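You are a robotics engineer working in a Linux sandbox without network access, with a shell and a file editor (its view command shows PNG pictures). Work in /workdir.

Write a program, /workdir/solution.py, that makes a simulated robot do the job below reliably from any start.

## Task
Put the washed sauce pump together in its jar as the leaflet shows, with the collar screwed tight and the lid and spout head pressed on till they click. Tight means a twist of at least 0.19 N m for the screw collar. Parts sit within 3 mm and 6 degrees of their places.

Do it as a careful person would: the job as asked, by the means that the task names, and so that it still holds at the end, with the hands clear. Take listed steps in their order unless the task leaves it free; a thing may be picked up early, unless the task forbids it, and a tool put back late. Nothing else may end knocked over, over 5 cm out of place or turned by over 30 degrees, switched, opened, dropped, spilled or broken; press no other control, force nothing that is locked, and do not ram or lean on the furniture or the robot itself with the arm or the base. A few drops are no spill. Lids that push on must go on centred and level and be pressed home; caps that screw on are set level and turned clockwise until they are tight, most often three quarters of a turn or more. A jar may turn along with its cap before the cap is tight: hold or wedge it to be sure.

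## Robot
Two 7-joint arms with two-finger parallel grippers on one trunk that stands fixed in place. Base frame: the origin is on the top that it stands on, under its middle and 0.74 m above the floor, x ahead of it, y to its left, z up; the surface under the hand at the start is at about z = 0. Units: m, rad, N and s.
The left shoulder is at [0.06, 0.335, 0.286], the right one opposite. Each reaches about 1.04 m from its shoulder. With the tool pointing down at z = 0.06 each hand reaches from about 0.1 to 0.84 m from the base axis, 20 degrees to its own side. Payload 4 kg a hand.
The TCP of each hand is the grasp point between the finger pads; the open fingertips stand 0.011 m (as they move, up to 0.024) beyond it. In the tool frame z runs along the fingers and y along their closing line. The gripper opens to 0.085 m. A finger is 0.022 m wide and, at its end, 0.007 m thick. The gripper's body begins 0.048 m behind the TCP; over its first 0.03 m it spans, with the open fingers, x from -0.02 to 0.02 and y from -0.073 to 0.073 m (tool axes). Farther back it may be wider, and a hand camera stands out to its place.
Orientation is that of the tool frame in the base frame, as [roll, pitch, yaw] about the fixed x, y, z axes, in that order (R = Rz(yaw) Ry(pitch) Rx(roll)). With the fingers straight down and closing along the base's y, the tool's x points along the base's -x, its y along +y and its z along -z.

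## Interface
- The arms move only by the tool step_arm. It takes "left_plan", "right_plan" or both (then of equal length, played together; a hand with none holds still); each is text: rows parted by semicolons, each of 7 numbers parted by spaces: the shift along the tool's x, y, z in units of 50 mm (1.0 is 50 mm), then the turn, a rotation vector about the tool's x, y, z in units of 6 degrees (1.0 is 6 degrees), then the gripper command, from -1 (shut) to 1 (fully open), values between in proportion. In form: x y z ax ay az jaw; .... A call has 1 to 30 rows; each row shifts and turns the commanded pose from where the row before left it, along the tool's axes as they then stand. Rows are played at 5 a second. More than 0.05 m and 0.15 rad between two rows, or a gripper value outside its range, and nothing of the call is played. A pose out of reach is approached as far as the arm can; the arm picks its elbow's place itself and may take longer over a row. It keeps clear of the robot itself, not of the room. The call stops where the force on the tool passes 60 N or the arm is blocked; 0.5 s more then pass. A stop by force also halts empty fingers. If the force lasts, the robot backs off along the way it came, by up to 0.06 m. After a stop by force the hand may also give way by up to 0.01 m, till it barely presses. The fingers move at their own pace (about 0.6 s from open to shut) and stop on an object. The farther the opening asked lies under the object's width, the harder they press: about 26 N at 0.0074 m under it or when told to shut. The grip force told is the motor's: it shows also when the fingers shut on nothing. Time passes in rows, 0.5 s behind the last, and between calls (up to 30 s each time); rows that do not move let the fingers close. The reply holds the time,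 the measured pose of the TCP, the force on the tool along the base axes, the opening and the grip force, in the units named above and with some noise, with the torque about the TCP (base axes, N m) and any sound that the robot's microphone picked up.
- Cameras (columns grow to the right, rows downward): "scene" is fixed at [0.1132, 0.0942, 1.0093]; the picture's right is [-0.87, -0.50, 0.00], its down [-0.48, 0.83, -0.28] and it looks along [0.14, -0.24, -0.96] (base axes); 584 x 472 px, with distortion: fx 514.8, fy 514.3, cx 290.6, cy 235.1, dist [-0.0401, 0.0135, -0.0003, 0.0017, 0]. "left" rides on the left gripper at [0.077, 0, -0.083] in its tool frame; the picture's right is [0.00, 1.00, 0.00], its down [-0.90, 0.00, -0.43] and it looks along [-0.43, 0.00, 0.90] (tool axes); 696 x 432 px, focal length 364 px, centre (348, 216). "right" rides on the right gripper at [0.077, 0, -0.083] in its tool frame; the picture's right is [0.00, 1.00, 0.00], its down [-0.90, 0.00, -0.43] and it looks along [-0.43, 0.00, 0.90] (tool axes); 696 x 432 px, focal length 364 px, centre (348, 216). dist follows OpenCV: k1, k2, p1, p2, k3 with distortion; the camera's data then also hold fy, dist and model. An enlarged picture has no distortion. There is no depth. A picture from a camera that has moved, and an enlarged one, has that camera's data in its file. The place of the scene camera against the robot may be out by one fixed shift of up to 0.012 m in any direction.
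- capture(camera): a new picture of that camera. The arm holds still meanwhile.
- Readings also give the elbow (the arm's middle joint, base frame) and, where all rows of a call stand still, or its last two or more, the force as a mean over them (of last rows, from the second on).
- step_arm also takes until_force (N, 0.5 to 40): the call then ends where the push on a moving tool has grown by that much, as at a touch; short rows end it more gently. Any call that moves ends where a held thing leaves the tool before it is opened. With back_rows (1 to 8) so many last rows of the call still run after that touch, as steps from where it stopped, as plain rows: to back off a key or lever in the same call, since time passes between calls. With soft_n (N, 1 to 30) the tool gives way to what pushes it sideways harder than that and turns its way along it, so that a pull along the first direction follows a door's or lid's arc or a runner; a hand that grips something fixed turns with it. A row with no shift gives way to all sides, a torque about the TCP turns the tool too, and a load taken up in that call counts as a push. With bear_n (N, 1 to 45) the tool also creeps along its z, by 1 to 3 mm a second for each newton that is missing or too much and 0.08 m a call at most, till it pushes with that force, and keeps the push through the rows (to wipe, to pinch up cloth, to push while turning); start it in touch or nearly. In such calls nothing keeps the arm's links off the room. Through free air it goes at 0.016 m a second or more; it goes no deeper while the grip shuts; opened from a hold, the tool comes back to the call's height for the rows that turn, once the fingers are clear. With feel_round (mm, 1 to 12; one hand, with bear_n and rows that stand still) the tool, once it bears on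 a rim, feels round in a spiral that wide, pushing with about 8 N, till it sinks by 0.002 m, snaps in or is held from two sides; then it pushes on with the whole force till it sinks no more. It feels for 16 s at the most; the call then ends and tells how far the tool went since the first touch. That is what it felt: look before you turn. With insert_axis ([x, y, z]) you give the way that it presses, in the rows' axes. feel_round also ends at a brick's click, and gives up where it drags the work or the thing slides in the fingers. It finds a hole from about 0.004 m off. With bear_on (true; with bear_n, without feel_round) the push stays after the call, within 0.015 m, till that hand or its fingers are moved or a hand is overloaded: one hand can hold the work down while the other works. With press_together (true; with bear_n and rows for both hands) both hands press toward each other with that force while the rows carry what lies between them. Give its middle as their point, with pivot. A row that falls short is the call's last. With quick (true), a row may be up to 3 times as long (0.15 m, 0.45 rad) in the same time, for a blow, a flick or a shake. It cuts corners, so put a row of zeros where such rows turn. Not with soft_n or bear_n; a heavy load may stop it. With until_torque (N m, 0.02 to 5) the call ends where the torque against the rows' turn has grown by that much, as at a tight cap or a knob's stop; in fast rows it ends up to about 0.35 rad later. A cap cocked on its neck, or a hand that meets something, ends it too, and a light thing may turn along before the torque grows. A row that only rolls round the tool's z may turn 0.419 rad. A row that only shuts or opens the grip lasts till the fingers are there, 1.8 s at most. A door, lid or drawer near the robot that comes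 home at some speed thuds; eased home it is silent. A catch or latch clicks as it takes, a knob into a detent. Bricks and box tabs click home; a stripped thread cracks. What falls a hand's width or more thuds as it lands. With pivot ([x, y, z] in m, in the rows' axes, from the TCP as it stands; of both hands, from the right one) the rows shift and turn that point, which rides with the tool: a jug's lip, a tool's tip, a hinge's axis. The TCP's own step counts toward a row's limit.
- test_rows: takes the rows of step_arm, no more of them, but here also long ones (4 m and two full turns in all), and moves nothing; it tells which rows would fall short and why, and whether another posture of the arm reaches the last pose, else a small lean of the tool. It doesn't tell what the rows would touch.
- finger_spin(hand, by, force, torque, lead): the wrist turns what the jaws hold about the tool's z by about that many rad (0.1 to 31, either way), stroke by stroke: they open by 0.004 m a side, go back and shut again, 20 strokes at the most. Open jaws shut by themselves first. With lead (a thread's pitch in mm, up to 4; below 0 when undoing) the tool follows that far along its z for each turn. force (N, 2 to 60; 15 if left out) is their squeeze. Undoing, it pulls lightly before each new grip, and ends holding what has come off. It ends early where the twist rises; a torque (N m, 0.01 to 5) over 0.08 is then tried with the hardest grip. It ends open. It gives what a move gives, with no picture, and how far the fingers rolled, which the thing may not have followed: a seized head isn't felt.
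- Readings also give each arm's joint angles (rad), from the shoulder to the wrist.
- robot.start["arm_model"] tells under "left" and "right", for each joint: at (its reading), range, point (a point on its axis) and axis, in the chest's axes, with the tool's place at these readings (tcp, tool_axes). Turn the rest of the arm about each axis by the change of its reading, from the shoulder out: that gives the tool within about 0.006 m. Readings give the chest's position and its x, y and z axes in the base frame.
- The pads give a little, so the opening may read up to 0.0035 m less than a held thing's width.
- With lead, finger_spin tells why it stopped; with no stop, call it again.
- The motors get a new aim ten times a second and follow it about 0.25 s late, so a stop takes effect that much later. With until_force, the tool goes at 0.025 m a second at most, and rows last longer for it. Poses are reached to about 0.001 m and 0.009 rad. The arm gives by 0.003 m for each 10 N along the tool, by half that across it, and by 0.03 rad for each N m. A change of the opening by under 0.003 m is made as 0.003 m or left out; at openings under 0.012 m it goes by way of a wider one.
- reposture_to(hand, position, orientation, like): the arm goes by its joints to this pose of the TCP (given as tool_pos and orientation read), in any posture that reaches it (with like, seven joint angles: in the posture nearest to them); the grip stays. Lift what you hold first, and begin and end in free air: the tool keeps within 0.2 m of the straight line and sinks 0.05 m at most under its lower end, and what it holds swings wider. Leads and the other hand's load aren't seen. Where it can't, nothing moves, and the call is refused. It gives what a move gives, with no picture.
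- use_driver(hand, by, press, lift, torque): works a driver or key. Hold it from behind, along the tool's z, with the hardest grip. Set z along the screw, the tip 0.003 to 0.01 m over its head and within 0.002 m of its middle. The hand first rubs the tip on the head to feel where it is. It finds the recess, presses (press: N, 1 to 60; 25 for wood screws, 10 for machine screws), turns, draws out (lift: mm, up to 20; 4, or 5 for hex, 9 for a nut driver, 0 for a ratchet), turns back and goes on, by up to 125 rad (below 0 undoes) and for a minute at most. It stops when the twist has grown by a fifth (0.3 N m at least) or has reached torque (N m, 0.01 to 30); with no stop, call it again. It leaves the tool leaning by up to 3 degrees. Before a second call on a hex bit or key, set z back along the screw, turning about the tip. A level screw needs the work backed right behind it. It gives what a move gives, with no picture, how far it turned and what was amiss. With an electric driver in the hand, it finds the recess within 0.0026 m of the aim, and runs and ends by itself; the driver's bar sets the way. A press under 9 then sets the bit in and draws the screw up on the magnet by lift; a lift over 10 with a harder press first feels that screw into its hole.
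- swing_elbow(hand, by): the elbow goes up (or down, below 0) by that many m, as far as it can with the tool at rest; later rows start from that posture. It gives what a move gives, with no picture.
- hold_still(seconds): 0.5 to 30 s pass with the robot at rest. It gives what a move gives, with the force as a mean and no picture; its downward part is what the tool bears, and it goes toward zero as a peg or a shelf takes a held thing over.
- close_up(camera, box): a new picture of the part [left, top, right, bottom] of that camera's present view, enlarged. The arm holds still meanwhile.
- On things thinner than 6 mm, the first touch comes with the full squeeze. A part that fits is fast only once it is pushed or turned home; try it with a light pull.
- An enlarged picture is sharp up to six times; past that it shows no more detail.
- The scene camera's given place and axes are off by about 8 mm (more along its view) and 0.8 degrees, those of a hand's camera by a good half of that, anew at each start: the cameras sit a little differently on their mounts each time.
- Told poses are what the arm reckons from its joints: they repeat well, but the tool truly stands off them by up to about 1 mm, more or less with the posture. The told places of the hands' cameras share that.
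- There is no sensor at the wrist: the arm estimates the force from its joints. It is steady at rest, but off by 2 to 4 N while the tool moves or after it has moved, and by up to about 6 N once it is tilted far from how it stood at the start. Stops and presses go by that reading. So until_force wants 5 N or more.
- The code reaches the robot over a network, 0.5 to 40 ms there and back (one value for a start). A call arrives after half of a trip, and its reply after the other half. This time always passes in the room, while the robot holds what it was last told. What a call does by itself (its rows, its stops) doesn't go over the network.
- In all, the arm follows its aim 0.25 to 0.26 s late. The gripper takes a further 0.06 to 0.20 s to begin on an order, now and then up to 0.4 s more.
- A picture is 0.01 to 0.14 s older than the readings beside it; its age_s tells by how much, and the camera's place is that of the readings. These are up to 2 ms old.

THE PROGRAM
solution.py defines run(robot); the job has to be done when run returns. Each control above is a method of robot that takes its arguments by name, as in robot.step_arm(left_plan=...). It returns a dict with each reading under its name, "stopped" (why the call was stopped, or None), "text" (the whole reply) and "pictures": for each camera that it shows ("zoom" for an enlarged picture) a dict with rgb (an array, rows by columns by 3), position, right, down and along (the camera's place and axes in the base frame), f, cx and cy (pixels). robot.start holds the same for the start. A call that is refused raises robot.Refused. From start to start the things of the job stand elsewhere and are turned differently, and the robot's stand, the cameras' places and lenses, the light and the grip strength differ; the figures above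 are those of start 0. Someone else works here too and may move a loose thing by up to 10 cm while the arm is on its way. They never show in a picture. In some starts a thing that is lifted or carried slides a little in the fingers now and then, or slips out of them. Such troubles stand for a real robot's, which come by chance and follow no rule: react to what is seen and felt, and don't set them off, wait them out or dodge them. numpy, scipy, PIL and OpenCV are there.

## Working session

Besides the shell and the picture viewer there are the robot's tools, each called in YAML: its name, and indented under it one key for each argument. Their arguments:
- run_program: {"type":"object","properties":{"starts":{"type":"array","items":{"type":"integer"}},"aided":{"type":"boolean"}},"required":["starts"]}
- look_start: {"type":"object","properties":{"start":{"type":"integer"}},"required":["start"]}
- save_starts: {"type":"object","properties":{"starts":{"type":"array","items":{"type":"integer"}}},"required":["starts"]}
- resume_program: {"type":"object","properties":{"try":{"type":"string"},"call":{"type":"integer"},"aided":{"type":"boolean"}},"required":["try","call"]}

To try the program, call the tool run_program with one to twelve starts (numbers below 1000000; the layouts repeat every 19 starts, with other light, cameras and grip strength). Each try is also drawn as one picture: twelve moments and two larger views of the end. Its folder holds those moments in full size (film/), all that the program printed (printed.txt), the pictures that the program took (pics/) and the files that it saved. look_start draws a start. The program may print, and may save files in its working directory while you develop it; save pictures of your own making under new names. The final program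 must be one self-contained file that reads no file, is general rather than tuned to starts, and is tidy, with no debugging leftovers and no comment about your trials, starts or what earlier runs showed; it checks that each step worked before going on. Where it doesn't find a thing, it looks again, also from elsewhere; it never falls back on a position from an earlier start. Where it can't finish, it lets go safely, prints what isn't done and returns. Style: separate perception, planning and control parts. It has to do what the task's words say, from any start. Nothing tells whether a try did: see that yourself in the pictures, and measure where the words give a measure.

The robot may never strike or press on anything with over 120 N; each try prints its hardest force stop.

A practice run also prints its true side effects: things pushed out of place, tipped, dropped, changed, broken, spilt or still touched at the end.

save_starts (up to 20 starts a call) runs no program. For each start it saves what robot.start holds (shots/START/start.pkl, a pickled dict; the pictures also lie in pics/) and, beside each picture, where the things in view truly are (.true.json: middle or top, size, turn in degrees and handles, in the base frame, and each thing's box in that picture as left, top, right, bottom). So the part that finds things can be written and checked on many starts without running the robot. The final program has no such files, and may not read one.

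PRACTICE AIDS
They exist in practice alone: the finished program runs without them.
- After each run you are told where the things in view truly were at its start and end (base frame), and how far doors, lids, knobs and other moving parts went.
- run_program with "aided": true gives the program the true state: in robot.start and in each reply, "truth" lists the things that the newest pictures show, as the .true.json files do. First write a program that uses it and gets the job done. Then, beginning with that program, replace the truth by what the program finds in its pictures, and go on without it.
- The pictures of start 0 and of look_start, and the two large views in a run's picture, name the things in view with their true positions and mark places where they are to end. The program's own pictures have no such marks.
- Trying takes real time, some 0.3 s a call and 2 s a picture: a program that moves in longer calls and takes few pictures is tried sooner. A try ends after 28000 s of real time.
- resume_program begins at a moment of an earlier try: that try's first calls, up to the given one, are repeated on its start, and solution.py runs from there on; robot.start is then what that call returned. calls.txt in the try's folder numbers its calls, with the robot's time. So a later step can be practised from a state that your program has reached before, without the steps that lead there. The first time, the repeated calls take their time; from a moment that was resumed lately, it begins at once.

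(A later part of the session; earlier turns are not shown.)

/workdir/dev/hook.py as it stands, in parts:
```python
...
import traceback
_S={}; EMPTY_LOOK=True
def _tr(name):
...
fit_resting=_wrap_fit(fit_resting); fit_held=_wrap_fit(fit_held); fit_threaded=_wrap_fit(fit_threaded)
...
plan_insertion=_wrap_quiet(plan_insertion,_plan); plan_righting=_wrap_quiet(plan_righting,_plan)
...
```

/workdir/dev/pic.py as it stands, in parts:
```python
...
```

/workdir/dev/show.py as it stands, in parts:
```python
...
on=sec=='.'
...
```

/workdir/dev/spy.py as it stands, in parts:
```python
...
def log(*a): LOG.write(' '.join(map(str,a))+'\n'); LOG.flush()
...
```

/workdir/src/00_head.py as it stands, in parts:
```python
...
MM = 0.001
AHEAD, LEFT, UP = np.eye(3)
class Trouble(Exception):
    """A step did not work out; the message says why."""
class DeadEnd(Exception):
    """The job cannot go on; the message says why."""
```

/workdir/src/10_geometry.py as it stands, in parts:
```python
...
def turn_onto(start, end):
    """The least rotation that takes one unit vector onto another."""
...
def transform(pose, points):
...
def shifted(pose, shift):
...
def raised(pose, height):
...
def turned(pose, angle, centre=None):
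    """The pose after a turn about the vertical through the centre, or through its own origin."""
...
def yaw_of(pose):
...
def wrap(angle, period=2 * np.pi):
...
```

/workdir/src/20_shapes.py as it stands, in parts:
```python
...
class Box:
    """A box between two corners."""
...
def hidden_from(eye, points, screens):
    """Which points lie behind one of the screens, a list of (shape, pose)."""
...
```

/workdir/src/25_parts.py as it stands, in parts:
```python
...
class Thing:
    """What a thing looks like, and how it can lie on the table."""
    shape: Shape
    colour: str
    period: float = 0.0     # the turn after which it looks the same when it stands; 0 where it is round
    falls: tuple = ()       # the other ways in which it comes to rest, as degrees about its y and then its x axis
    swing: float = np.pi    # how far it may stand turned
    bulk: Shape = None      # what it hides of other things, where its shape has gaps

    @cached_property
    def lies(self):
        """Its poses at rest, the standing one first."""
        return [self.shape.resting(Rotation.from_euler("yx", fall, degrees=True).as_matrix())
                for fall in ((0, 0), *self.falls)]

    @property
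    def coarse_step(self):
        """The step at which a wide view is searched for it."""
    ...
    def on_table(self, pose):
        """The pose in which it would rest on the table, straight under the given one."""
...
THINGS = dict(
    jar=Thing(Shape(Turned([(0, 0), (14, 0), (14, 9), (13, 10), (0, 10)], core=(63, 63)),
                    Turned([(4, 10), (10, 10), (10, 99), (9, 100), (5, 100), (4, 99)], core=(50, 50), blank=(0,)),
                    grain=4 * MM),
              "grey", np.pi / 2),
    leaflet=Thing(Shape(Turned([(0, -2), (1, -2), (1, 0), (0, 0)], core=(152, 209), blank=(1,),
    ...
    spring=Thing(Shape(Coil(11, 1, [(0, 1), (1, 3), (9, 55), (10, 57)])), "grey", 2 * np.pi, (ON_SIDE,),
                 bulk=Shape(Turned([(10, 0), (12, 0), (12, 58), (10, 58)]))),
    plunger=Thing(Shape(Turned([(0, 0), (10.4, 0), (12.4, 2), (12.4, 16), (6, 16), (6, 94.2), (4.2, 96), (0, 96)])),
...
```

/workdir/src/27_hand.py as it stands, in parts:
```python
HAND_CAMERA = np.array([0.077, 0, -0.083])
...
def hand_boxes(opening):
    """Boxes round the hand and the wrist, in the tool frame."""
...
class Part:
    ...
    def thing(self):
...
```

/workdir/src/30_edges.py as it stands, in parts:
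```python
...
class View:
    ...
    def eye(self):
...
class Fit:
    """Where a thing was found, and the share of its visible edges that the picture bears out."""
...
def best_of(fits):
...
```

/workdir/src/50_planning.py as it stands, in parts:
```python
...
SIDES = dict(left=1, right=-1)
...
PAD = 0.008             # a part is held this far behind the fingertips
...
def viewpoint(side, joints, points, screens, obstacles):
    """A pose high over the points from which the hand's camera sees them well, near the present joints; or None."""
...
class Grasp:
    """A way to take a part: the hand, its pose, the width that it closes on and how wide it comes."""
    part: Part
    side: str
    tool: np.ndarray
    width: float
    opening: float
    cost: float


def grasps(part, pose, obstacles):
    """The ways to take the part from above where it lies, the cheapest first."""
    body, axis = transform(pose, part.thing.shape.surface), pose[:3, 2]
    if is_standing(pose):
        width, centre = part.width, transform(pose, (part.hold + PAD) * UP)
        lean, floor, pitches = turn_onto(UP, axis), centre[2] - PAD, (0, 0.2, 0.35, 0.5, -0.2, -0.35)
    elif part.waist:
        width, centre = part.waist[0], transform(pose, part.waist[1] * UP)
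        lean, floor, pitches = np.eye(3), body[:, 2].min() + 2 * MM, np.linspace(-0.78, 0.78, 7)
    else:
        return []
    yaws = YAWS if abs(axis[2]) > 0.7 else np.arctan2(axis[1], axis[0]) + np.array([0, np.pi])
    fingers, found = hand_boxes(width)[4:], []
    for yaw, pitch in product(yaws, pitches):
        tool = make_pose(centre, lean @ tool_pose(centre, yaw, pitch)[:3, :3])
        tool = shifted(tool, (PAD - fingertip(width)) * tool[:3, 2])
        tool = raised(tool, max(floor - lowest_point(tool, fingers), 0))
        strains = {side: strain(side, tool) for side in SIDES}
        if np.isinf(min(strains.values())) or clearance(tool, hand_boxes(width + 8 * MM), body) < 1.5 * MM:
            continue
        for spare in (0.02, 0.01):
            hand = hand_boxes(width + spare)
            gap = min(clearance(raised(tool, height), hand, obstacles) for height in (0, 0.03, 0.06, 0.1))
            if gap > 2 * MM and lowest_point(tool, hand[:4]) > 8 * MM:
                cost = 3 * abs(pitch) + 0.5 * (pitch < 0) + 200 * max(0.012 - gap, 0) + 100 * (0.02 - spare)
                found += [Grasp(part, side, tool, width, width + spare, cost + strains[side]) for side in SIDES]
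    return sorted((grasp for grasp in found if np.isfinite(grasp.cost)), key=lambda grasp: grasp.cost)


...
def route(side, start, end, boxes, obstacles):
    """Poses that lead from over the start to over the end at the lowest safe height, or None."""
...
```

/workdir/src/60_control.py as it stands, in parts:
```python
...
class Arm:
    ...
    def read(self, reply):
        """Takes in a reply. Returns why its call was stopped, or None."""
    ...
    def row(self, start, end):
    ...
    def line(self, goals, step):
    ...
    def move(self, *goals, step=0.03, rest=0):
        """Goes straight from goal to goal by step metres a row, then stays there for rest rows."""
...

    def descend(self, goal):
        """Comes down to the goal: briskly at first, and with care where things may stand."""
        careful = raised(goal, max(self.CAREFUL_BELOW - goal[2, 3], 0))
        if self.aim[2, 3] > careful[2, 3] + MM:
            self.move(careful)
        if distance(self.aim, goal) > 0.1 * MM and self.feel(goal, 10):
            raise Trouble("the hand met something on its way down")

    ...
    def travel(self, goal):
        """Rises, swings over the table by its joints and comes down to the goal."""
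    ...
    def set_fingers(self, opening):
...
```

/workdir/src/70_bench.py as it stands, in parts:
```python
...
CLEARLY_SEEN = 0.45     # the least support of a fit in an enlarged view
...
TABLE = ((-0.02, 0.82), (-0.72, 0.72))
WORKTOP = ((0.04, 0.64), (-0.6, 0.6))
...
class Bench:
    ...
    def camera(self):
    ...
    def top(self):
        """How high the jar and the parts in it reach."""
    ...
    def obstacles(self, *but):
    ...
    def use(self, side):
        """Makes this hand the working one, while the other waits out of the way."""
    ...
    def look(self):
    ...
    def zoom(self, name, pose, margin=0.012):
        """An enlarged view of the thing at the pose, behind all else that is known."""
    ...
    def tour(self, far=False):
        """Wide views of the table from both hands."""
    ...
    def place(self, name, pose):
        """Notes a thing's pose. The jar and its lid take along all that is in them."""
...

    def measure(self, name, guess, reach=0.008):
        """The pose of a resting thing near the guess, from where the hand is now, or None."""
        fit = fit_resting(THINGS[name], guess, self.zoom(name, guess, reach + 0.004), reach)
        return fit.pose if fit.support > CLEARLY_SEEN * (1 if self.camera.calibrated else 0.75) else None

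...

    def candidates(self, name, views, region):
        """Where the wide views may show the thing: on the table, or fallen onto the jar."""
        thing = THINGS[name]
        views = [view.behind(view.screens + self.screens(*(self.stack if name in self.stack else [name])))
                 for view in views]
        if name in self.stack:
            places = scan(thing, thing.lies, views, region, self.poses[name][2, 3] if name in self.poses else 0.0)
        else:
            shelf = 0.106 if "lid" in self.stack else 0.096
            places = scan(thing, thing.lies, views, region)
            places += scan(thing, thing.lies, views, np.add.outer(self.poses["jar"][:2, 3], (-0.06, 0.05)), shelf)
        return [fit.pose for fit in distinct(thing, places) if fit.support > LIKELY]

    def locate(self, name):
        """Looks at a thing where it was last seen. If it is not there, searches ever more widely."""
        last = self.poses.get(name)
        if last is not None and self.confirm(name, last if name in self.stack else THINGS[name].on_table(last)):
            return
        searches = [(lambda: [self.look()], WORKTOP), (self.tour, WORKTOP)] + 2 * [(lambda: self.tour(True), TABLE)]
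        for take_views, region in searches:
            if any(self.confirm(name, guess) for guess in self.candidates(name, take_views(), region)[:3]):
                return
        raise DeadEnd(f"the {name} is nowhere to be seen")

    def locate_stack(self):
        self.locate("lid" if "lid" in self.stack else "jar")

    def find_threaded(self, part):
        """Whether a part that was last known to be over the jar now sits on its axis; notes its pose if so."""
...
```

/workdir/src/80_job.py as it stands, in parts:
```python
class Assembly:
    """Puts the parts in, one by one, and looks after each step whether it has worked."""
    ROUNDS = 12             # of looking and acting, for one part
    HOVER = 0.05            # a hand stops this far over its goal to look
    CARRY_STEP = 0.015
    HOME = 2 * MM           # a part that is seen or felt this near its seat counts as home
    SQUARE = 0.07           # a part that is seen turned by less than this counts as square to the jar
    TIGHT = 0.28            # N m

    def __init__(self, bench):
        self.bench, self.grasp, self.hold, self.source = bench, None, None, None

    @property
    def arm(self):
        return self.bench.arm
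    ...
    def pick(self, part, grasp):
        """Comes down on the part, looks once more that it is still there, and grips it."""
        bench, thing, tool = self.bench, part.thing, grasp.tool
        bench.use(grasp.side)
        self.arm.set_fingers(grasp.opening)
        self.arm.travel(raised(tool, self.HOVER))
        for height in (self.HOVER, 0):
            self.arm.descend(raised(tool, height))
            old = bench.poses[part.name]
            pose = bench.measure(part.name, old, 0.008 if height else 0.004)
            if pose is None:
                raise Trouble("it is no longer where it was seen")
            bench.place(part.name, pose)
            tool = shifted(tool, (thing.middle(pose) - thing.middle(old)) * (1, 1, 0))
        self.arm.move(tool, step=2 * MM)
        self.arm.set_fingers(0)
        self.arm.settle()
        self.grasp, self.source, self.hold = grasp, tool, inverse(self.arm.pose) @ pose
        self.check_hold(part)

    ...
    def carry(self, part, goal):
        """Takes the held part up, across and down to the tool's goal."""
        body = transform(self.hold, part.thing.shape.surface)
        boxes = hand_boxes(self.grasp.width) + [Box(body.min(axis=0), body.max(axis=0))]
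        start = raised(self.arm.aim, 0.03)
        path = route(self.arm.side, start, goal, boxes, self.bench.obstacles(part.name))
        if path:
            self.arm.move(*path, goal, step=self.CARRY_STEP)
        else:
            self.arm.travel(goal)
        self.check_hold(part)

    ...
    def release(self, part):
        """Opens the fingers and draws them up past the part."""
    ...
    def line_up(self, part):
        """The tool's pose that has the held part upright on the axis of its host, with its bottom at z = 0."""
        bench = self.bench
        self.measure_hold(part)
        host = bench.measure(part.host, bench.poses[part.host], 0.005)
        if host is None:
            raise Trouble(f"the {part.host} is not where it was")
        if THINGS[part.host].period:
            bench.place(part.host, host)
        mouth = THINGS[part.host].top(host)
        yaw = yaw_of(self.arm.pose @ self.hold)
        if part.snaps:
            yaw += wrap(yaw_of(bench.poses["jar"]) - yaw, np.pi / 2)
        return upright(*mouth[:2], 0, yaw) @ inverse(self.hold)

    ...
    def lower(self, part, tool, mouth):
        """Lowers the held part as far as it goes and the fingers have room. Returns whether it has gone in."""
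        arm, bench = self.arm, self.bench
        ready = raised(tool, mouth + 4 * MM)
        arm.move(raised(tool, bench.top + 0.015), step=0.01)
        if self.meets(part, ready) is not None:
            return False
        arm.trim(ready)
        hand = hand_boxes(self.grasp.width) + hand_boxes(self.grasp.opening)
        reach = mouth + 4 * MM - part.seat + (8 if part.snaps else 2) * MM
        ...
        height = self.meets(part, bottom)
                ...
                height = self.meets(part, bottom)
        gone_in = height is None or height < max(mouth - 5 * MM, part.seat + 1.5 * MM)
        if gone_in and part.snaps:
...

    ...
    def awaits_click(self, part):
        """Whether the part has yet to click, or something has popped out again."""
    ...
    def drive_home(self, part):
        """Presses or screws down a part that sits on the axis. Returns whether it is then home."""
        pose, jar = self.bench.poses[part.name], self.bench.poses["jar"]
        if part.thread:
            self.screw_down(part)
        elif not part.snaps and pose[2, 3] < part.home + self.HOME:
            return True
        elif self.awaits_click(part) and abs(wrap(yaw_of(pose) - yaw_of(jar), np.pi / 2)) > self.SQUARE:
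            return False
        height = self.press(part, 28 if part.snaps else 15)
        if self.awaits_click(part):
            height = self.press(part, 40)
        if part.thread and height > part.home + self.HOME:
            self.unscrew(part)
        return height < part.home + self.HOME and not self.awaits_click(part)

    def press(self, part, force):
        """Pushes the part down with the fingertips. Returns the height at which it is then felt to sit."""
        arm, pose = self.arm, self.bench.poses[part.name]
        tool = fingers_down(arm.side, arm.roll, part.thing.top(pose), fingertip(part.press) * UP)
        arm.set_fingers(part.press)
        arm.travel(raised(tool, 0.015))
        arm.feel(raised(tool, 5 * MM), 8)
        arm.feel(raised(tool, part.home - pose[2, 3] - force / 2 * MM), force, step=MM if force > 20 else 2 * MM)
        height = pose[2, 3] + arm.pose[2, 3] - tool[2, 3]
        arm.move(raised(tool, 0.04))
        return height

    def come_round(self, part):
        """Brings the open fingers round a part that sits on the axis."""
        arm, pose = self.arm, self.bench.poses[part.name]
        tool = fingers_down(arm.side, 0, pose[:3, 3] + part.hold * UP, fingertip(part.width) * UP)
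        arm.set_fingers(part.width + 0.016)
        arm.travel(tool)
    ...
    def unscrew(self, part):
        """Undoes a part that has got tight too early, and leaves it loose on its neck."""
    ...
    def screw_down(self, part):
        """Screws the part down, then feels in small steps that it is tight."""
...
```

```bash
cd /workdir && python3 dev/show.py 020 38 'spout' | grep -v "F rate" | cut -c1-190 | head -90; python3 dev/stats.py 020 | grep -E "^barrel|^spring|^ball"
```

```text
== spout real 2471 cpu 261
  472 step r t1079.4 p 410.1 -95.7 320.1 F -0.8 0.9 -1.0 Tz -0.110 w 47.7 g 0  spout:417 107 16 y-77 t0
  473 repo r t1083.3 p 329.4 -440.6 379.7 F 0.2 0.6 -0.4 Tz -0.040 w 47.7 g 0  spout:417 107 16 y-77 t0
  474 repo l t1086.5 p 435.4 111.7 320.6 F 1.3 -1.8 -0.5 Tz -0.020 w 32.6 g 0  spout:417 107 16 y-77 t0
  475 hold l t1087.5 p 435.5 112.2 320.3 F 1.2 -1.8 -0.4 Tz -0.010 w 32.6 g 0  spout:417 107 16 y-77 t0
   F fit_resting spout pic 476 sup 0.87 d 0.3 -0.0 -0.1 err -0.1 0.4 -0.1 tilt 0.1/0 dyaw 0.4 cpu 0.1
   F plan_insertion spout left pitch 0.00/0.00 cost 0.00 open 0.058 to [ 0.4102 -0.0957  0.2179] cpu 0.7
  478 step l t1090.4 p 435.5 112.2 320.3 F 1.2 -1.8 -0.5 Tz -0.010 w 58.5 g 0  spout:417 107 16 y-77 t0
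  479 repo l t1092.6 p 451.2 115.9 320.0 F 0.9 -1.7 0.1 Tz 0.000 w 58.5 g 0  spout:417 107 16 y-77 t0
  480 step l t1094.0 p 451.3 115.6 200.2 F 0.6 -0.8 0.3 Tz 0.010 w 58.5 g 0  spout:417 107 16 y-77 t0
  481 step l t1099.3 p 451.3 115.5 84.9 F 0.7 -1.9 1.3 Tz 0.010 w 58.5 g 0 {'until_force': 10} spout:417 107 16 y-77 t0
  482 hold l t1100.3 p 451.2 115.6 84.8 F 0.7 -2.0 1.3 Tz -0.010 w 58.5 g 0  spout:417 107 16 y-77 t0
   F fit_resting spout pic 483 sup 0.76 d -0.5 0.2 -0.4 err -0.6 0.7 -0.5 tilt 0.3/0 dyaw 0.2 cpu 0.1
  484 step l t1103.2 p 450.9 115.7 34.9 F 1.1 -1.2 1.4 Tz -0.050 w 58.5 g 0 {'until_force': 10} spout:417 107 16 y-77 t0
  485 hold l t1104.2 p 451.1 115.6 35.2 F 1.1 -1.2 1.5 Tz -0.070 w 58.5 g 0  spout:417 107 16 y-77 t0
   F fit_resting spout pic 486 sup 0.75 d 0.9 -4.3 -0.1 err 0.3 -3.6 -0.6 tilt 0.4/0 dyaw 6.7 cpu 0.1
  487 step l t1105.4 p 452.6 111.3 35.7 F -0.9 -0.8 -0.1 Tz -0.150 w 58.5 g 0  spout:417 107 16 y-77 t0
  488 step l t1107.3 p 452.7 111.4 35.7 F -0.8 -0.8 -0.2 Tz -0.150 w 38.1 g 44  spout:415 105 16 y-78 t0
  489 hold l t1108.3 p 452.7 111.4 35.7 F -0.8 -0.9 -0.3 Tz -0.150 w 38.1 g 43  spout:415 105 16 y-78 t0
  490 step l t1114.9 p 416.4 -69.1 279.7 F 0.8 -4.0 -0.6 Tz -0.090 w 38.1 g 43  spout:378 -69 260 y-88 t0
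  491 step l t1116.0 p 411.2 -96.6 279.8 F -0.9 -2.4 0.6 Tz -0.040 w 38.1 g 43  spout:373 -95 260 y-89 t0
  492 hold l t1117.0 p 411.3 -96.4 279.9 F -0.9 -2.4 0.5 Tz -0.050 w 38.1 g 43  spout:373 -95 260 y-89 t0
   F fit_held spout pic 493 sup 0.46 d -1.5 -1.5 0.1 err 0.6 -3.7 -0.3 tilt 1.1/0 dyaw 8.4 cpu 0.2
   F fit_resting plunger pic 494 sup 0.77 d 0.3 0.7 0.1 err -0.5 -0.1 0.1 tilt 0.1/0 cpu 0.1
  495 step l t1118.3 p 413.2 -99.0 280.2 F 0.6 -2.9 0.6 Tz -0.010 w 38.1 g 43  spout:376 -93 260 y-97 t1
  496 hold l t1119.3 p 413.0 -98.9 280.3 F 0.5 -2.9 0.6 Tz 0.000 w 38.1 g 43  spout:376 -93 260 y-97 t1
   F fit_held spout pic 497 sup 0.68 d -0.4 -1.5 -0.0 err -0.6 -4.9 -0.7 tilt 1.0/1 dyaw 9.7 cpu 0.2
   F fit_resting plunger pic 498 sup 0.75 d -0.2 0.8 0.1 err -0.9 0.1 0.1 tilt 0.0/0 cpu 0.1
  499 step l t1121.0 p 413.4 -97.9 245.0 F 1.3 0.2 -0.2 Tz -0.020 w 38.1 g 43  spout:376 -91 225 y-97 t1
  500 step l t1122.3 p 413.6 -98.2 233.7 F -1.4 -0.3 0.0 Tz 0.010 w 38.1 g 43 {'until_force': 8} spout:376 -92 214 y-97 t1
  501 hold l t1123.3 p 413.6 -98.2 233.5 F -1.4 -0.2 -0.1 Tz -0.010 w 38.1 g 43  spout:376 -92 214 y-97 t1
  502 step l t1124.0 p 412.9 -97.5 234.5 F -0.1 -1.8 -0.7 Tz -0.040 w 38.1 g 44  spout:375 -91 215 y-98 t0
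  503 hold l t1125.0 p 412.9 -97.5 234.5 F 0.0 -1.8 -0.7 Tz -0.040 w 38.1 g 44  spout:375 -91 215 y-98 t0
  504 step l t1125.7 p 412.9 -97.5 234.5 F -0.1 -1.8 -0.8 Tz -0.040 w 38.1 g 43  spout:375 -91 215 y-98 t0
      ** moved ring [0.41, -0.095, 0.158] -48.0 0 -> [0.411, -0.097, 0.158] -50.0 0
  505 step l t1127.8 p 412.3 -98.3 222.0 F 1.0 -1.9 -0.1 Tz -0.090 w 38.1 g 43 {'until_force': 8} spout:375 -92 202 y-97 t1 STOP touch
  506 step l t1131.1 p 412.7 -98.7 219.5 F -1.3 -2.2 12.5 Tz 0.000 w 38.1 g 43 {'until_force': 22} spout:375 -92 200 y-97 t1
  507 step l t1133.4 p 412.6 -98.7 219.7 F -1.5 -2.0 -0.7 Tz 0.010 w 58.5 g 0  spout:375 -91 200 y-97 t1
  508 step l t1134.8 p 411.7 -97.1 265.4 F 0.6 -1.1 -1.6 Tz -0.050 w 58.5 g 0  spout:375 -91 200 y-97 t1
  509 step l t1135.7 p 412.2 -96.8 320.1 F 0.2 -1.3 -0.1 Tz -0.060 w 58.5 g 0  spout:375 -91 200 y-97 t1
  510 repo l t1136.7 p 410.4 -96.0 319.9 F 1.2 -0.8 0.7 Tz -0.050 w 58.5 g 0  spout:375 -91 200 y-97 t1
  511 step l t1137.7 p 409.9 -95.9 275.3 F 0.0 -2.0 0.9 Tz -0.060 w 58.5 g 0  spout:375 -91 200 y-97 t1
  512 hold l t1138.7 p 409.8 -95.9 275.6 F 0.0 -2.1 0.7 Tz -0.050 w 58.5 g 0  spout:375 -91 200 y-97 t1
   F fit_threaded spout pic 513 sup 0.72 d -0.1 6.6 3.4 err -0.2 0.6 -0.6 tilt 0.7/1 dyaw -0.4 cpu 0.3
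   F plan_insertion spout right pitch 0.01/0.00 cost 0.01 open 0.058 to [ 0.4102 -0.0957  0.2182] cpu 0.6
  514 step l t1140.6 p 409.6 -95.6 319.8 F 0.9 -1.0 -0.4 Tz -0.030 w 58.5 g 0  spout:375 -91 200 y-97 t1
  515 repo l t1144.4 p 329.9 440.4 379.7 F 1.2 -0.9 -1.5 Tz -0.010 w 58.5 g 0  spout:375 -91 200 y-97 t1
  516 step r t1146.3 p 329.7 -440.4 379.8 F 0.3 0.6 -0.4 Tz -0.050 w 57.7 g 0  spout:375 -91 200 y-97 t1
  517 repo r t1150.2 p 409.5 -94.2 320.1 F -2.1 -1.9 0.1 Tz 0.000 w 57.7 g 0  spout:375 -91 200 y-97 t1
  518 step r t1151.1 p 409.4 -95.3 268.6 F -1.4 0.5 0.3 Tz -0.210 w 57.7 g 0  spout:375 -91 200 y-97 t1
  519 hold r t1152.1 p 409.2 -95.3 269.4 F -1.4 0.3 0.5 Tz -0.220 w 57.7 g 0  spout:375 -91 200 y-97 t1
   F fit_resting spout pic 520 sup 0.75 d 0.9 0.1 0.0 err 0.6 0.6 -0.6 tilt 0.8/1 dyaw 0.2 cpu 0.1
  521 step r t1153.2 p 410.2 -94.5 218.5 F -1.5 0.0 1.1 Tz -0.080 w 57.7 g 0  spout:375 -91 200 y-97 t1
  522 hold r t1154.2 p 410.3 -94.5 219.3 F -2.1 0.1 0.3 Tz -0.100 w 57.7 g 0  spout:375 -91 200 y-97 t1
   F fit_resting spout pic 523 sup 0.70 d 0.9 2.9 -0.0 err 1.5 3.5 -0.6 tilt 0.9/1 dyaw -5.4 cpu 0.1
  524 step r t1155.2 p 411.8 -91.6 219.1 F -2.6 0.0 0.0 Tz -0.010 w 57.7 g 0  spout:375 -91 200 y-97 t1
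      ** moved ring [0.41, -0.096, 0.158] -50.0 0 -> [0.409, -0.094, 0.158] -49.0 0
  525 step r t1157.2 p 411.8 -91.7 219.2 F -2.0 -0.2 1.3 Tz 0.000 w 37.7 g 44  spout:374 -89 200 y-97 t0
  526 hold r t1158.2 p 411.8 -91.7 219.2 F -2.1 0.0 1.3 Tz -0.010 w 37.7 g 43  spout:374 -89 200 y-97 t0
      ** moved ring [0.409, -0.094, 0.158] -49.0 0 -> [0.411, -0.096, 0.158] -50.0 0
  527 step r t1160.3 p 410.2 -95.4 279.2 F -0.6 1.5 -0.4 Tz -0.140 w 37.7 g 43  spout:372 -99 261 y-88 t0
  528 hold r t1161.3 p 410.1 -95.4 279.2 F -0.5 1.5 -0.6 Tz -0.150 w 37.7 g 44  spout:372 -99 261 y-88 t0
   F fit_held spout pic 529 sup 0.65 d -1.3 2.2 0.5 err 1.1 4.6 -0.8 tilt 0.9/0 dyaw -6.9 cpu 0.2
   F fit_resting plunger pic 530 sup 0.82 d 1.1 1.4 0.1 err 0.4 1.7 0.1 tilt 0.2/0 cpu 0.1
  531 step r t1162.4 p 413.2 -91.9 279.2 F -0.4 -1.0 0.5 Tz 0.000 w 37.7 g 43  spout:376 -100 260 y-81 t1
  532 hold r t1163.4 p 412.9 -91.8 279.5 F -0.5 -1.1 0.4 Tz 0.000 w 37.7 g 44  spout:375 -100 260 y-81 t0
   F fit_held spout pic 533 sup 0.65 d -0.0 0.1 0.1 err 1.2 4.6 0.2 tilt 0.2/0 dyaw -7.1 cpu 0.2
   F fit_resting plunger pic 534 sup 0.82 d 0.8 1.1 0.2 err 0.1 1.4 0.2 tilt 0.2/0 cpu 0.1
  535 step r t1165.1 p 413.0 -91.9 244.6 F -0.3 0.8 0.4 Tz -0.070 w 37.7 g 44  spout:375 -100 226 y-81 t1
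  536 step r t1166.4 p 413.0 -92.2 233.7 F -1.7 0.0 2.2 Tz -0.120 w 37.7 g 44 {'until_force': 8} spout:375 -100 215 y-81 t1
  537 hold r t1167.4 p 412.9 -92.2 233.7 F -1.8 -0.2 2.4 Tz -0.150 w 37.7 g 43  spout:375 -100 215 y-81 t1
  538 step r t1168.1 p 412.3 -91.7 233.5 F -0.8 -0.3 0.6 Tz -0.080 w 37.7 g 44  spout:375 -100 215 y-81 t0
  539 hold r t1169.1 p 412.4 -91.9 233.3 F -0.9 -0.1 0.4 Tz -0.050 w 37.7 g 44  spout:375 -100 215 y-81 t0
  540 step r t1169.8 p 412.5 -91.9 233.2 F -0.9 0.1 0.4 Tz -0.110 w 37.7 g 43  spout:375 -100 214 y-81 t1
  541 step r t1171.9 p 412.7 -92.0 221.1 F -2.0 0.3 0.1 Tz -0.200 w 37.7 g 44 {'until_force': 8} spout:375 -100 202 y-81 t1 STOP touch
  542 step r t1175.2 p 413.0 -92.6 214.5 F -2.7 0.9 14.3 Tz -0.220 w 37.7 g 44 {'until_force': 22} spout:375 -101 195 y-81 t1  heard: snap
  543 step r t1177.5 p 412.8 -92.6 214.6 F -1.7 0.9 1.2 Tz -0.220 w 58.5 g 0  spout:376 -102 195 y-80 t1
  544 step r t1178.8 p 411.7 -92.9 262.0 F -1.2 0.6 -2.1 Tz -0.120 w 58.5 g 0  spout:376 -102 195 y-80 t1
  545 step r t1179.7 p 410.8 -93.4 320.2 F -1.4 -0.7 0.2 Tz 0.060 w 58.5 g 0  spout:376 -102 195 y-80 t1
  546 repo r t1180.6 p 410.3 -95.8 320.0 F -0.8 0.0 -1.1 Tz 0.080 w 58.5 g 0  spout:376 -102 195 y-80 t1
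  547 step r t1181.5 p 410.3 -95.6 270.4 F -1.0 1.6 1.2 Tz -0.100 w 58.5 g 0  spout:376 -102 195 y-80 t1
  548 hold r t1182.5 p 410.3 -95.6 271.1 F -0.6 0.8 0.9 Tz -0.110 w 58.5 g 0  spout:376 -102 195 y-80 t1
   F fit_threaded spout pic 549 sup 0.72 d 2.3 -4.4 -0.7 err 1.2 0.4 0.3 tilt 0.5/1 dyaw 0.5 cpu 0.2
  550 step r t1184.7 p 410.3 -95.6 271.1 F -0.6 0.9 0.9 Tz -0.120 w 0.0 g 34  spout:376 -102 195 y-80 t1
  551 step r t1185.6 p 409.7 -96.0 319.8 F -0.3 -0.6 -1.8 Tz -0.270 w 0.0 g 34  spout:376 -102 195 y-80 t1
  552 repo r t1186.3 p 412.1 -95.1 319.7 F -2.4 0.6 -0.8 Tz -0.280 w 0.0 g 34  spout:376 -102 195 y-80 t1
  553 step r t1187.5 p 411.3 -95.9 251.0 F -0.6 -0.3 1.1 Tz -0.160 w 0.0 g 35  spout:376 -102 195 y-80 t1
  554 step r t1188.4 p 412.4 -95.3 241.1 F -0.5 0.5 1.7 Tz -0.170 w 0.0 g 35 {'until_force': 8} spout:376 -102 195 y-80 t1
  555 step r t1192.7 p 413.2 -94.1 235.6 F -3.7 -2.2 26.5 Tz -0.140 w 0.0 g 34 {'until_force': 28} spout:377 -101 195 y-80 t0
  556 step r t1193.6 p 412.0 -95.8 275.6 F -1.6 1.2 -2.8 Tz -0.190 w 0.0 g 35  spout:376 -102 196 y-80 t0
ball         resting         n   6 sup 0.68 0.71 0.80  xy rms 1.6 max 3.4 z -0.1 0.1 0.3  low 020_start33:218
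barrel       held            n   2 sup 0.72 0.72 0.74  xy rms 0.9 max 1.2 z 0.5 0.8 1.0  low 020_start38:200
barrel       resting         n   9 sup 0.70 0.75 0.84  xy rms 1.5 max 3.6 z 0.1 0.4 0.9  low 020_start33:167
barrel       threaded        n   2 sup 0.86 0.86 0.88  xy rms 2.5 max 2.9 z 2.0 2.7 3.4  low 020_start33:191
barrel host  resting         n   6 sup 0.81 0.81 0.86  xy rms 1.0 max 1.7 z -0.5 0.0 0.4  low 020_start33:225
spring       resting         n   6 sup 0.59 0.60 0.67  xy rms 0.8 max 1.3 z -0.0 0.1 0.1  low 020_start33:253
```

```bash
cd /workdir && python3 dev/show.py 020 33 'survey|barrel|ball' 'F (fit_|cali)|\*\*|!!' | cut -c1-170 | head -40; python3 dev/pic.py 1 2 020:38:483:o 020:38:486:o 020:38:493:o 020:33:167:o
```

```text
== survey
   F fit_resting jar pic 9 sup 0.55 d 2.9 3.8 0.4 err 0.8 0.1 0.7 tilt 0.1/0 dyaw 0.1 cpu 0.2
   F calibrate n 8 sup 0.74 shift [ 0.5994 -0.8954  3.5727] rot [ 1.1187  0.1122 -6.1345] err 0.5 0.4 0.7 tilt 0.0/0 dyaw 0.3 cpu 4.4
   F calibrate n 8 sup 0.77 shift [-1.9072  2.0583  0.8446] rot [ 7.4181 -4.3983  3.0391] err 0.2 0.2 0.7 tilt 0.0/0 dyaw 0.6 cpu 4.5
== barrel real 2138 cpu 231
   F fit_resting barrel pic 156 sup 0.89 d -1.2 -0.9 0.2 err 0.5 -0.0 0.2 tilt 0.1/0 cpu 0.1
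   F fit_resting barrel pic 164 sup 0.80 d -0.7 0.2 0.1 err -0.2 0.2 0.3 tilt 0.2/0 cpu 0.1
   F fit_resting barrel pic 167 sup 0.70 d 0.1 -0.3 0.2 err -0.1 -0.2 0.5 tilt 0.2/0 cpu 0.1
   F fit_held barrel pic 173 sup 0.76 d -0.0 0.1 0.1 err 0.3 -0.5 0.5 tilt 0.3/0 cpu 0.3
   F fit_resting lid pic 174 sup 0.79 d -0.3 -0.2 1.1 err 0.0 0.0 0.1 tilt 0.1/0 dyaw 0.1 cpu 0.3
   F fit_threaded barrel pic 191 sup 0.86 d 1.0 1.6 4.4 err 1.0 1.6 3.4 tilt 0.6/0 cpu 0.1
!! The barrel is in.
== ball real 2176 cpu 235
   F fit_resting ball pic 208 sup 0.81 d 0.4 0.7 -0.0 err 0.1 0.7 -0.1 tilt 0.0/0 cpu 0.0
   F fit_resting ball pic 215 sup 0.84 d -0.2 -0.9 0.1 err -0.0 -0.2 0.1 tilt 0.0/0 cpu 0.1
   F fit_resting ball pic 218 sup 0.68 d 0.1 -0.4 0.2 err 0.1 -0.6 0.2 tilt 0.0/0 cpu 0.1
   F fit_resting barrel pic 225 sup 0.81 d 0.1 -0.4 1.1 err 0.1 -0.4 0.1 tilt 0.1/0 cpu 0.1
!! The ball is in.
```

View /workdir/v/ov.png

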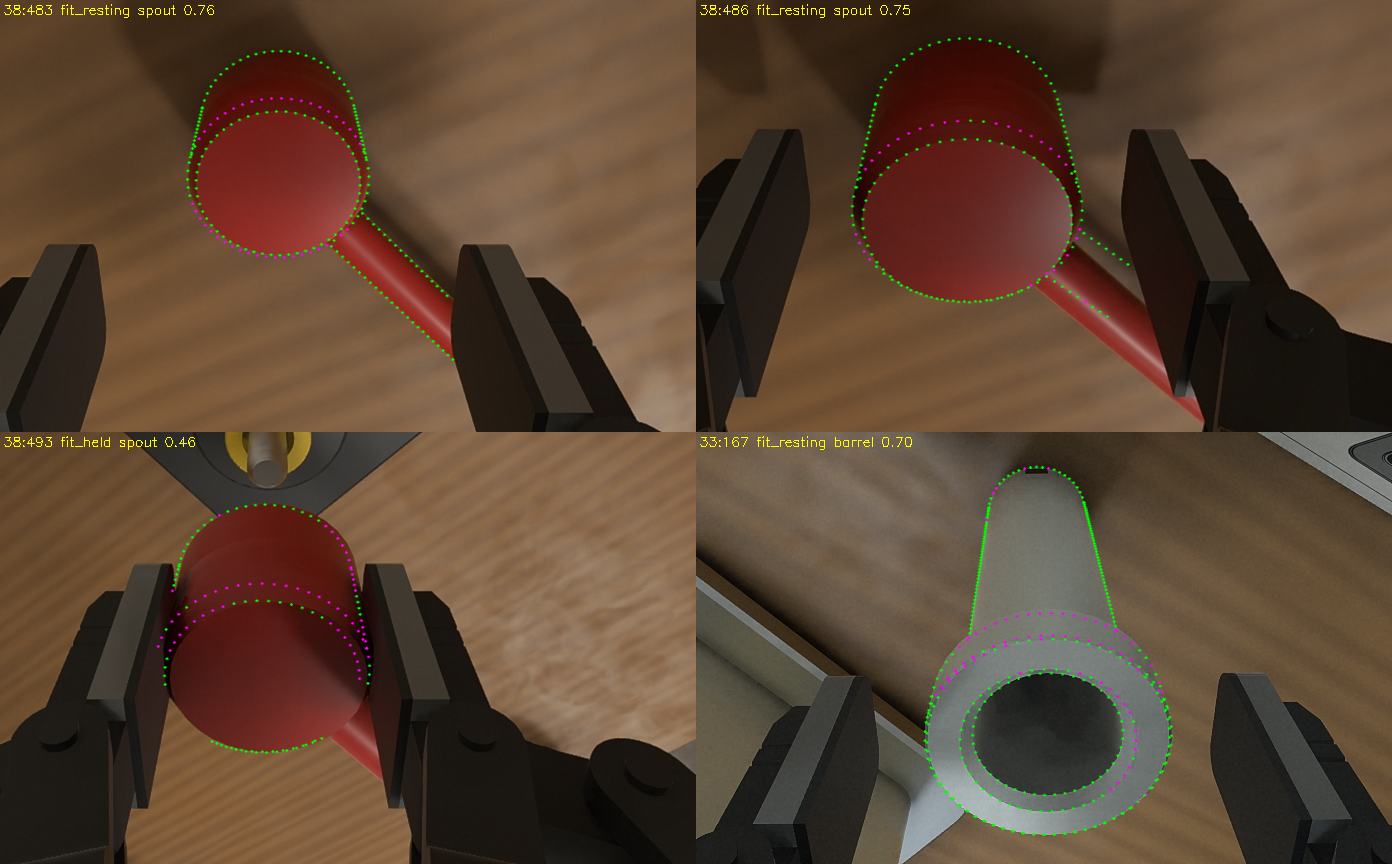

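```bash
cd /workdir && python3 - <<'EOF'
p='src/80_job.py'; s=open(p).read()
def between(a,b): return s[s.index(a):s.index(b)]
s=s.replace(between('        bench, thing, tool = self.bench, part.thing, grasp.tool','        self.arm.move(tool, step=2 * MM)'),'''        bench, tool, pose = self.bench, grasp.tool, self.bench.poses[part.name]
        bench.use(grasp.side)
        self.arm.set_fingers(grasp.opening)
        self.arm.travel(raised(tool, self.HOVER))
        for height in (self.HOVER, 0):
            self.arm.descend(raised(tool, height))
            seen = bench.measure(part.name, pose, 0.008 if height else 0.004)
            if seen.support < CLEARLY_SEEN:
                raise Trouble("it is no longer where it was seen")
            shift = (transform(seen.pose, grasp.place * UP) - transform(pose, grasp.place * UP)) * (1, 1, 0)
            tool, pose = shifted(tool, shift), seen.pose if height else shifted(pose, shift)
            bench.place(part.name, pose)
''')
s=s.replace('''        if path:
            self.arm.move(*path, goal, step=self.CARRY_STEP)
''','''        if path:
            self.arm.move(*path, step=self.CARRY_STEP)
            self.arm.descend(goal, self.CARRY_STEP)
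''')
s=s.replace('''        if host is None:
            raise Trouble(f"the {part.host} is not where it was")
        if THINGS[part.host].period:
            bench.place(part.host, host)
        mouth = THINGS[part.host].top(host)
''','''        if host.support < CLEARLY_SEEN:
            raise Trouble(f"the {part.host} is not where it was")
        if THINGS[part.host].period:
            bench.place(part.host, host.pose)
        mouth = THINGS[part.host].top(host.pose)
''')
s=s.replace("part.seat + 1.5 * MM)","part.seat + 4 * MM)")
s=s.replace(between('        pose, jar = self.bench.poses[part.name], self.bench.poses["jar"]','    def press(self'),'''        if part.thread:
            self.screw_down(part)
        elif not part.snaps and self.bench.poses[part.name][2, 3] < part.home + self.HOME:
            return True
        height = self.press(part, 28 if part.snaps else 15)
        if self.awaits_click(part):
            height = self.press(part, 40)
        if part.thread and height > part.home + self.HOME:
            self.unscrew(part)
        is_home = height < part.home + self.HOME and not self.awaits_click(part)
        if is_home and part.name == "spout":
            self.square_up(part)
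        return is_home

    def square_up(self, part):
        """Turns the part about its axis till it is seen to be square to the jar."""
        bench = self.bench
        for _ in range(4):
            if not bench.find_threaded(part):
                break
            pose, jar = bench.poses[part.name], bench.poses["jar"]
            askew = wrap(yaw_of(pose) - yaw_of(jar), np.pi / 2)
            if abs(askew) < self.SQUARE:
                return
            self.pick(part, plan_insertion(part, pose, jar, bench.top, bench.obstacles(part.name))[0])
            self.arm.move(turned(self.arm.aim, -askew, pose[:3, 3]), rest=2)
            self.release(part)
        raise Trouble("it is not seen to be square to the jar")

''')
s=s.replace("SQUARE = 0.07 ","SQUARE = 0.045")
open(p,'w').write(s)

p='src/60_control.py'; s=open(p).read()
s=s.replace('''    def descend(self, goal):
        """Comes down to the goal: briskly at first, and with care where things may stand."""
        careful = raised(goal, max(self.CAREFUL_BELOW - goal[2, 3], 0))
        if self.aim[2, 3] > careful[2, 3] + MM:
            self.move(careful)
''','''    def descend(self, goal, step=0.03):
        """Comes down to the goal: briskly at first, and with care where things may stand."""
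        careful = raised(goal, max(self.CAREFUL_BELOW - goal[2, 3], 0))
        if self.aim[2, 3] > careful[2, 3] + MM:
            self.move(careful, step=step)
''')
open(p,'w').write(s)

p='src/50_planning.py'; s=open(p).read()
s=s.replace('''    """A way to take a part: the hand, its pose, the width that it closes on and how wide it comes."""
    part: Part
    side: str
    tool: np.ndarray
    width: float
    opening: float
''','''    """A way to take a part."""
    part: Part
    side: str
    tool: np.ndarray
    place: float            # where the pads meet the part, along its axis
    width: float            # what the fingers close on
    opening: float          # how wide they come
''')
s=s.replace('''        width, centre = part.width, transform(pose, (part.hold + PAD) * UP)
        lean, floor, pitches = turn_onto(UP, axis), centre[2] - PAD, (0, 0.2, 0.35, 0.5, -0.2, -0.35)
    elif part.waist:
        width, centre = part.waist[0], transform(pose, part.waist[1] * UP)
        lean, floor, pitches = np.eye(3), body[:, 2].min() + 2 * MM, np.linspace(-0.78, 0.78, 7)
    else:
        return []
''','''        width, place, floor = part.width, part.hold + PAD, pose[2, 3] + part.hold
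        lean, pitches = turn_onto(UP, axis), (0, 0.2, 0.35, 0.5, -0.2, -0.35)
    elif part.waist:
        (width, place), floor = part.waist, body[:, 2].min() + 2 * MM
        lean, pitches = np.eye(3), np.linspace(-0.78, 0.78, 7)
    else:
        return []
    centre = transform(pose, place * UP)
''')
s=s.replace('Grasp(part, side, tool, width,','Grasp(part, side, tool, place, width,')
open(p,'w').write(s)

p='src/70_bench.py'; s=open(p).read()
s=s.replace(between('    def measure(self, name, guess','    def candidates('),'''    def measure(self, name, guess, reach):
        """The fit of a resting thing near the guess, from where the hand is now."""
        return fit_resting(THINGS[name], guess, self.zoom(name, guess, reach + 0.004), reach)

    def inspect(self, name, guess):
        """Goes to look closely from above for a thing near the guess. A fit counts for less where much is hidden."""
        points, screens = transform(guess, THINGS[name].shape.samples), self.screens(name, *self.stack[1:])
        sideways = points[:, 1].mean()
        self.use(self.side if SIDES[self.side] * sideways > -0.05 else "left" if sideways > 0 else "right")
        tool = viewpoint(self.side, self.arm.joints, points, screens, self.obstacles())
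        if tool is None:
            return Fit(guess, 0.0)
        self.arm.travel(tool)
        fit = self.measure(name, guess, 0.014)
        hidden = hidden_from(transform(tool, HAND_CAMERA), transform(fit.pose, THINGS[name].shape.samples), screens)
        return Fit(fit.pose, fit.support * min(1.4 * (1 - hidden.mean()), 1) * (1 if self.camera.calibrated else 1.3))

''')
s=s.replace(between('    def locate(self, name):','    def locate_stack'),'''    def guesses(self, name):
        """Where to look for a thing: where it was last seen, then where ever wider searches may show it."""
        if name in self.poses:
            yield self.poses[name] if name in self.stack else THINGS[name].on_table(self.poses[name])
        yield from self.candidates(name, [self.look()], WORKTOP)[:2]
        yield from self.candidates(name, self.tour(), WORKTOP)[:3]
        for _ in range(2):
            yield from self.candidates(name, self.tour(far=True), TABLE)[:3]

    def locate(self, name):
        """Finds a thing and notes its pose. A doubtful fit is only taken when no sure one turns up."""
        fits = []
        for guess in self.guesses(name):
            fits.append(self.inspect(name, guess))
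            if fits[-1].support > THINGS[name].sure:
                break
        if not fits or best_of(fits).support < CLEARLY_SEEN:
            raise DeadEnd(f"the {name} is nowhere to be seen")
        self.place(name, best_of(fits).pose)

''')
open(p,'w').write(s)

p='src/25_parts.py'; s=open(p).read()
s=s.replace('''    bulk: Shape = None      # what it hides of other things, where its shape has gaps
''','''    bulk: Shape = None      # what it hides of other things, where its shape has gaps
    sure: float = 0.6       # the support that leaves no doubt about a fit
''')
s=s.replace('''(12, 58), (10, 58)]))),''','''(12, 58), (10, 58)])), sure=0.5),''')
open(p,'w').write(s)

p='dev/hook.py'; s=open(p).read()
s=s.replace("EMPTY_LOOK=True","EMPTY_LOOK=False")
open(p,'w').write(s)
open('dev/drop.py','w').write('''# ---- test only: lets parts fall on purpose, to practise the recovery ----
_rng=[None]; _done=set(); DROP=dict(lid=.25,barrel=.6,ball=.3,spring=.6,plunger=.6,bush=.4,collar=.5,ring=.4,spout=.5)
_carry=Assembly.carry
def _dropping_carry(self,part,goal):
    if _rng[0] is None: _rng[0]=np.random.default_rng(int(abs(_S['robot'].start['left_tool_pos'][0])*1e5)+SEED)
    rng=_rng[0]
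    if part.name not in _done:
        _done.add(part.name)
        if rng.random()<DROP[part.name]:
            body=transform(self.hold,part.thing.shape.surface); boxes=hand_boxes(self.grasp.width)+[Box(body.min(axis=0),body.max(axis=0))]
            path=route(self.arm.side,raised(self.arm.aim,.03),goal,boxes,self.bench.obstacles(part.name))
            if path:
                rows=self.arm.line(path,self.CARRY_STEP); k=int(rng.uniform(6,len(rows)-2)) if rng.random()<.5 else int(rng.uniform(5,12))
                k=min(k,len(rows)-2,26); log('!! TEST DROP',part.name,k,len(rows))
                arm=self.arm; poses=[arm.aim]+rows[:k+3]; plan=[]
                for i,(a,b) in enumerate(zip(poses,poses[1:])):
                    arm.asked_opening=0 if i<k-1 else self.grasp.width+.012; plan.append(arm.row(a,b))
                arm.read(arm.robot.step_arm(**{arm.side+'_plan':'; '.join(plan)})); arm.aim=arm.pose
                arm.set_fingers(0); raise Trouble('test drop')
    return _carry(self,part,goal)
Assembly.carry=_dropping_carry
SEED=0
''')
EOF
grep -n "Grasp(" src/50_planning.py; python3 dev/build.py dev/spy.py dev/hook.py dev/drop.py
```

```text
140:                found += [Grasp(part, side, tool, place, width, width + spare, cost + strains[side]) for side in SIDES]
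1912 lines
```

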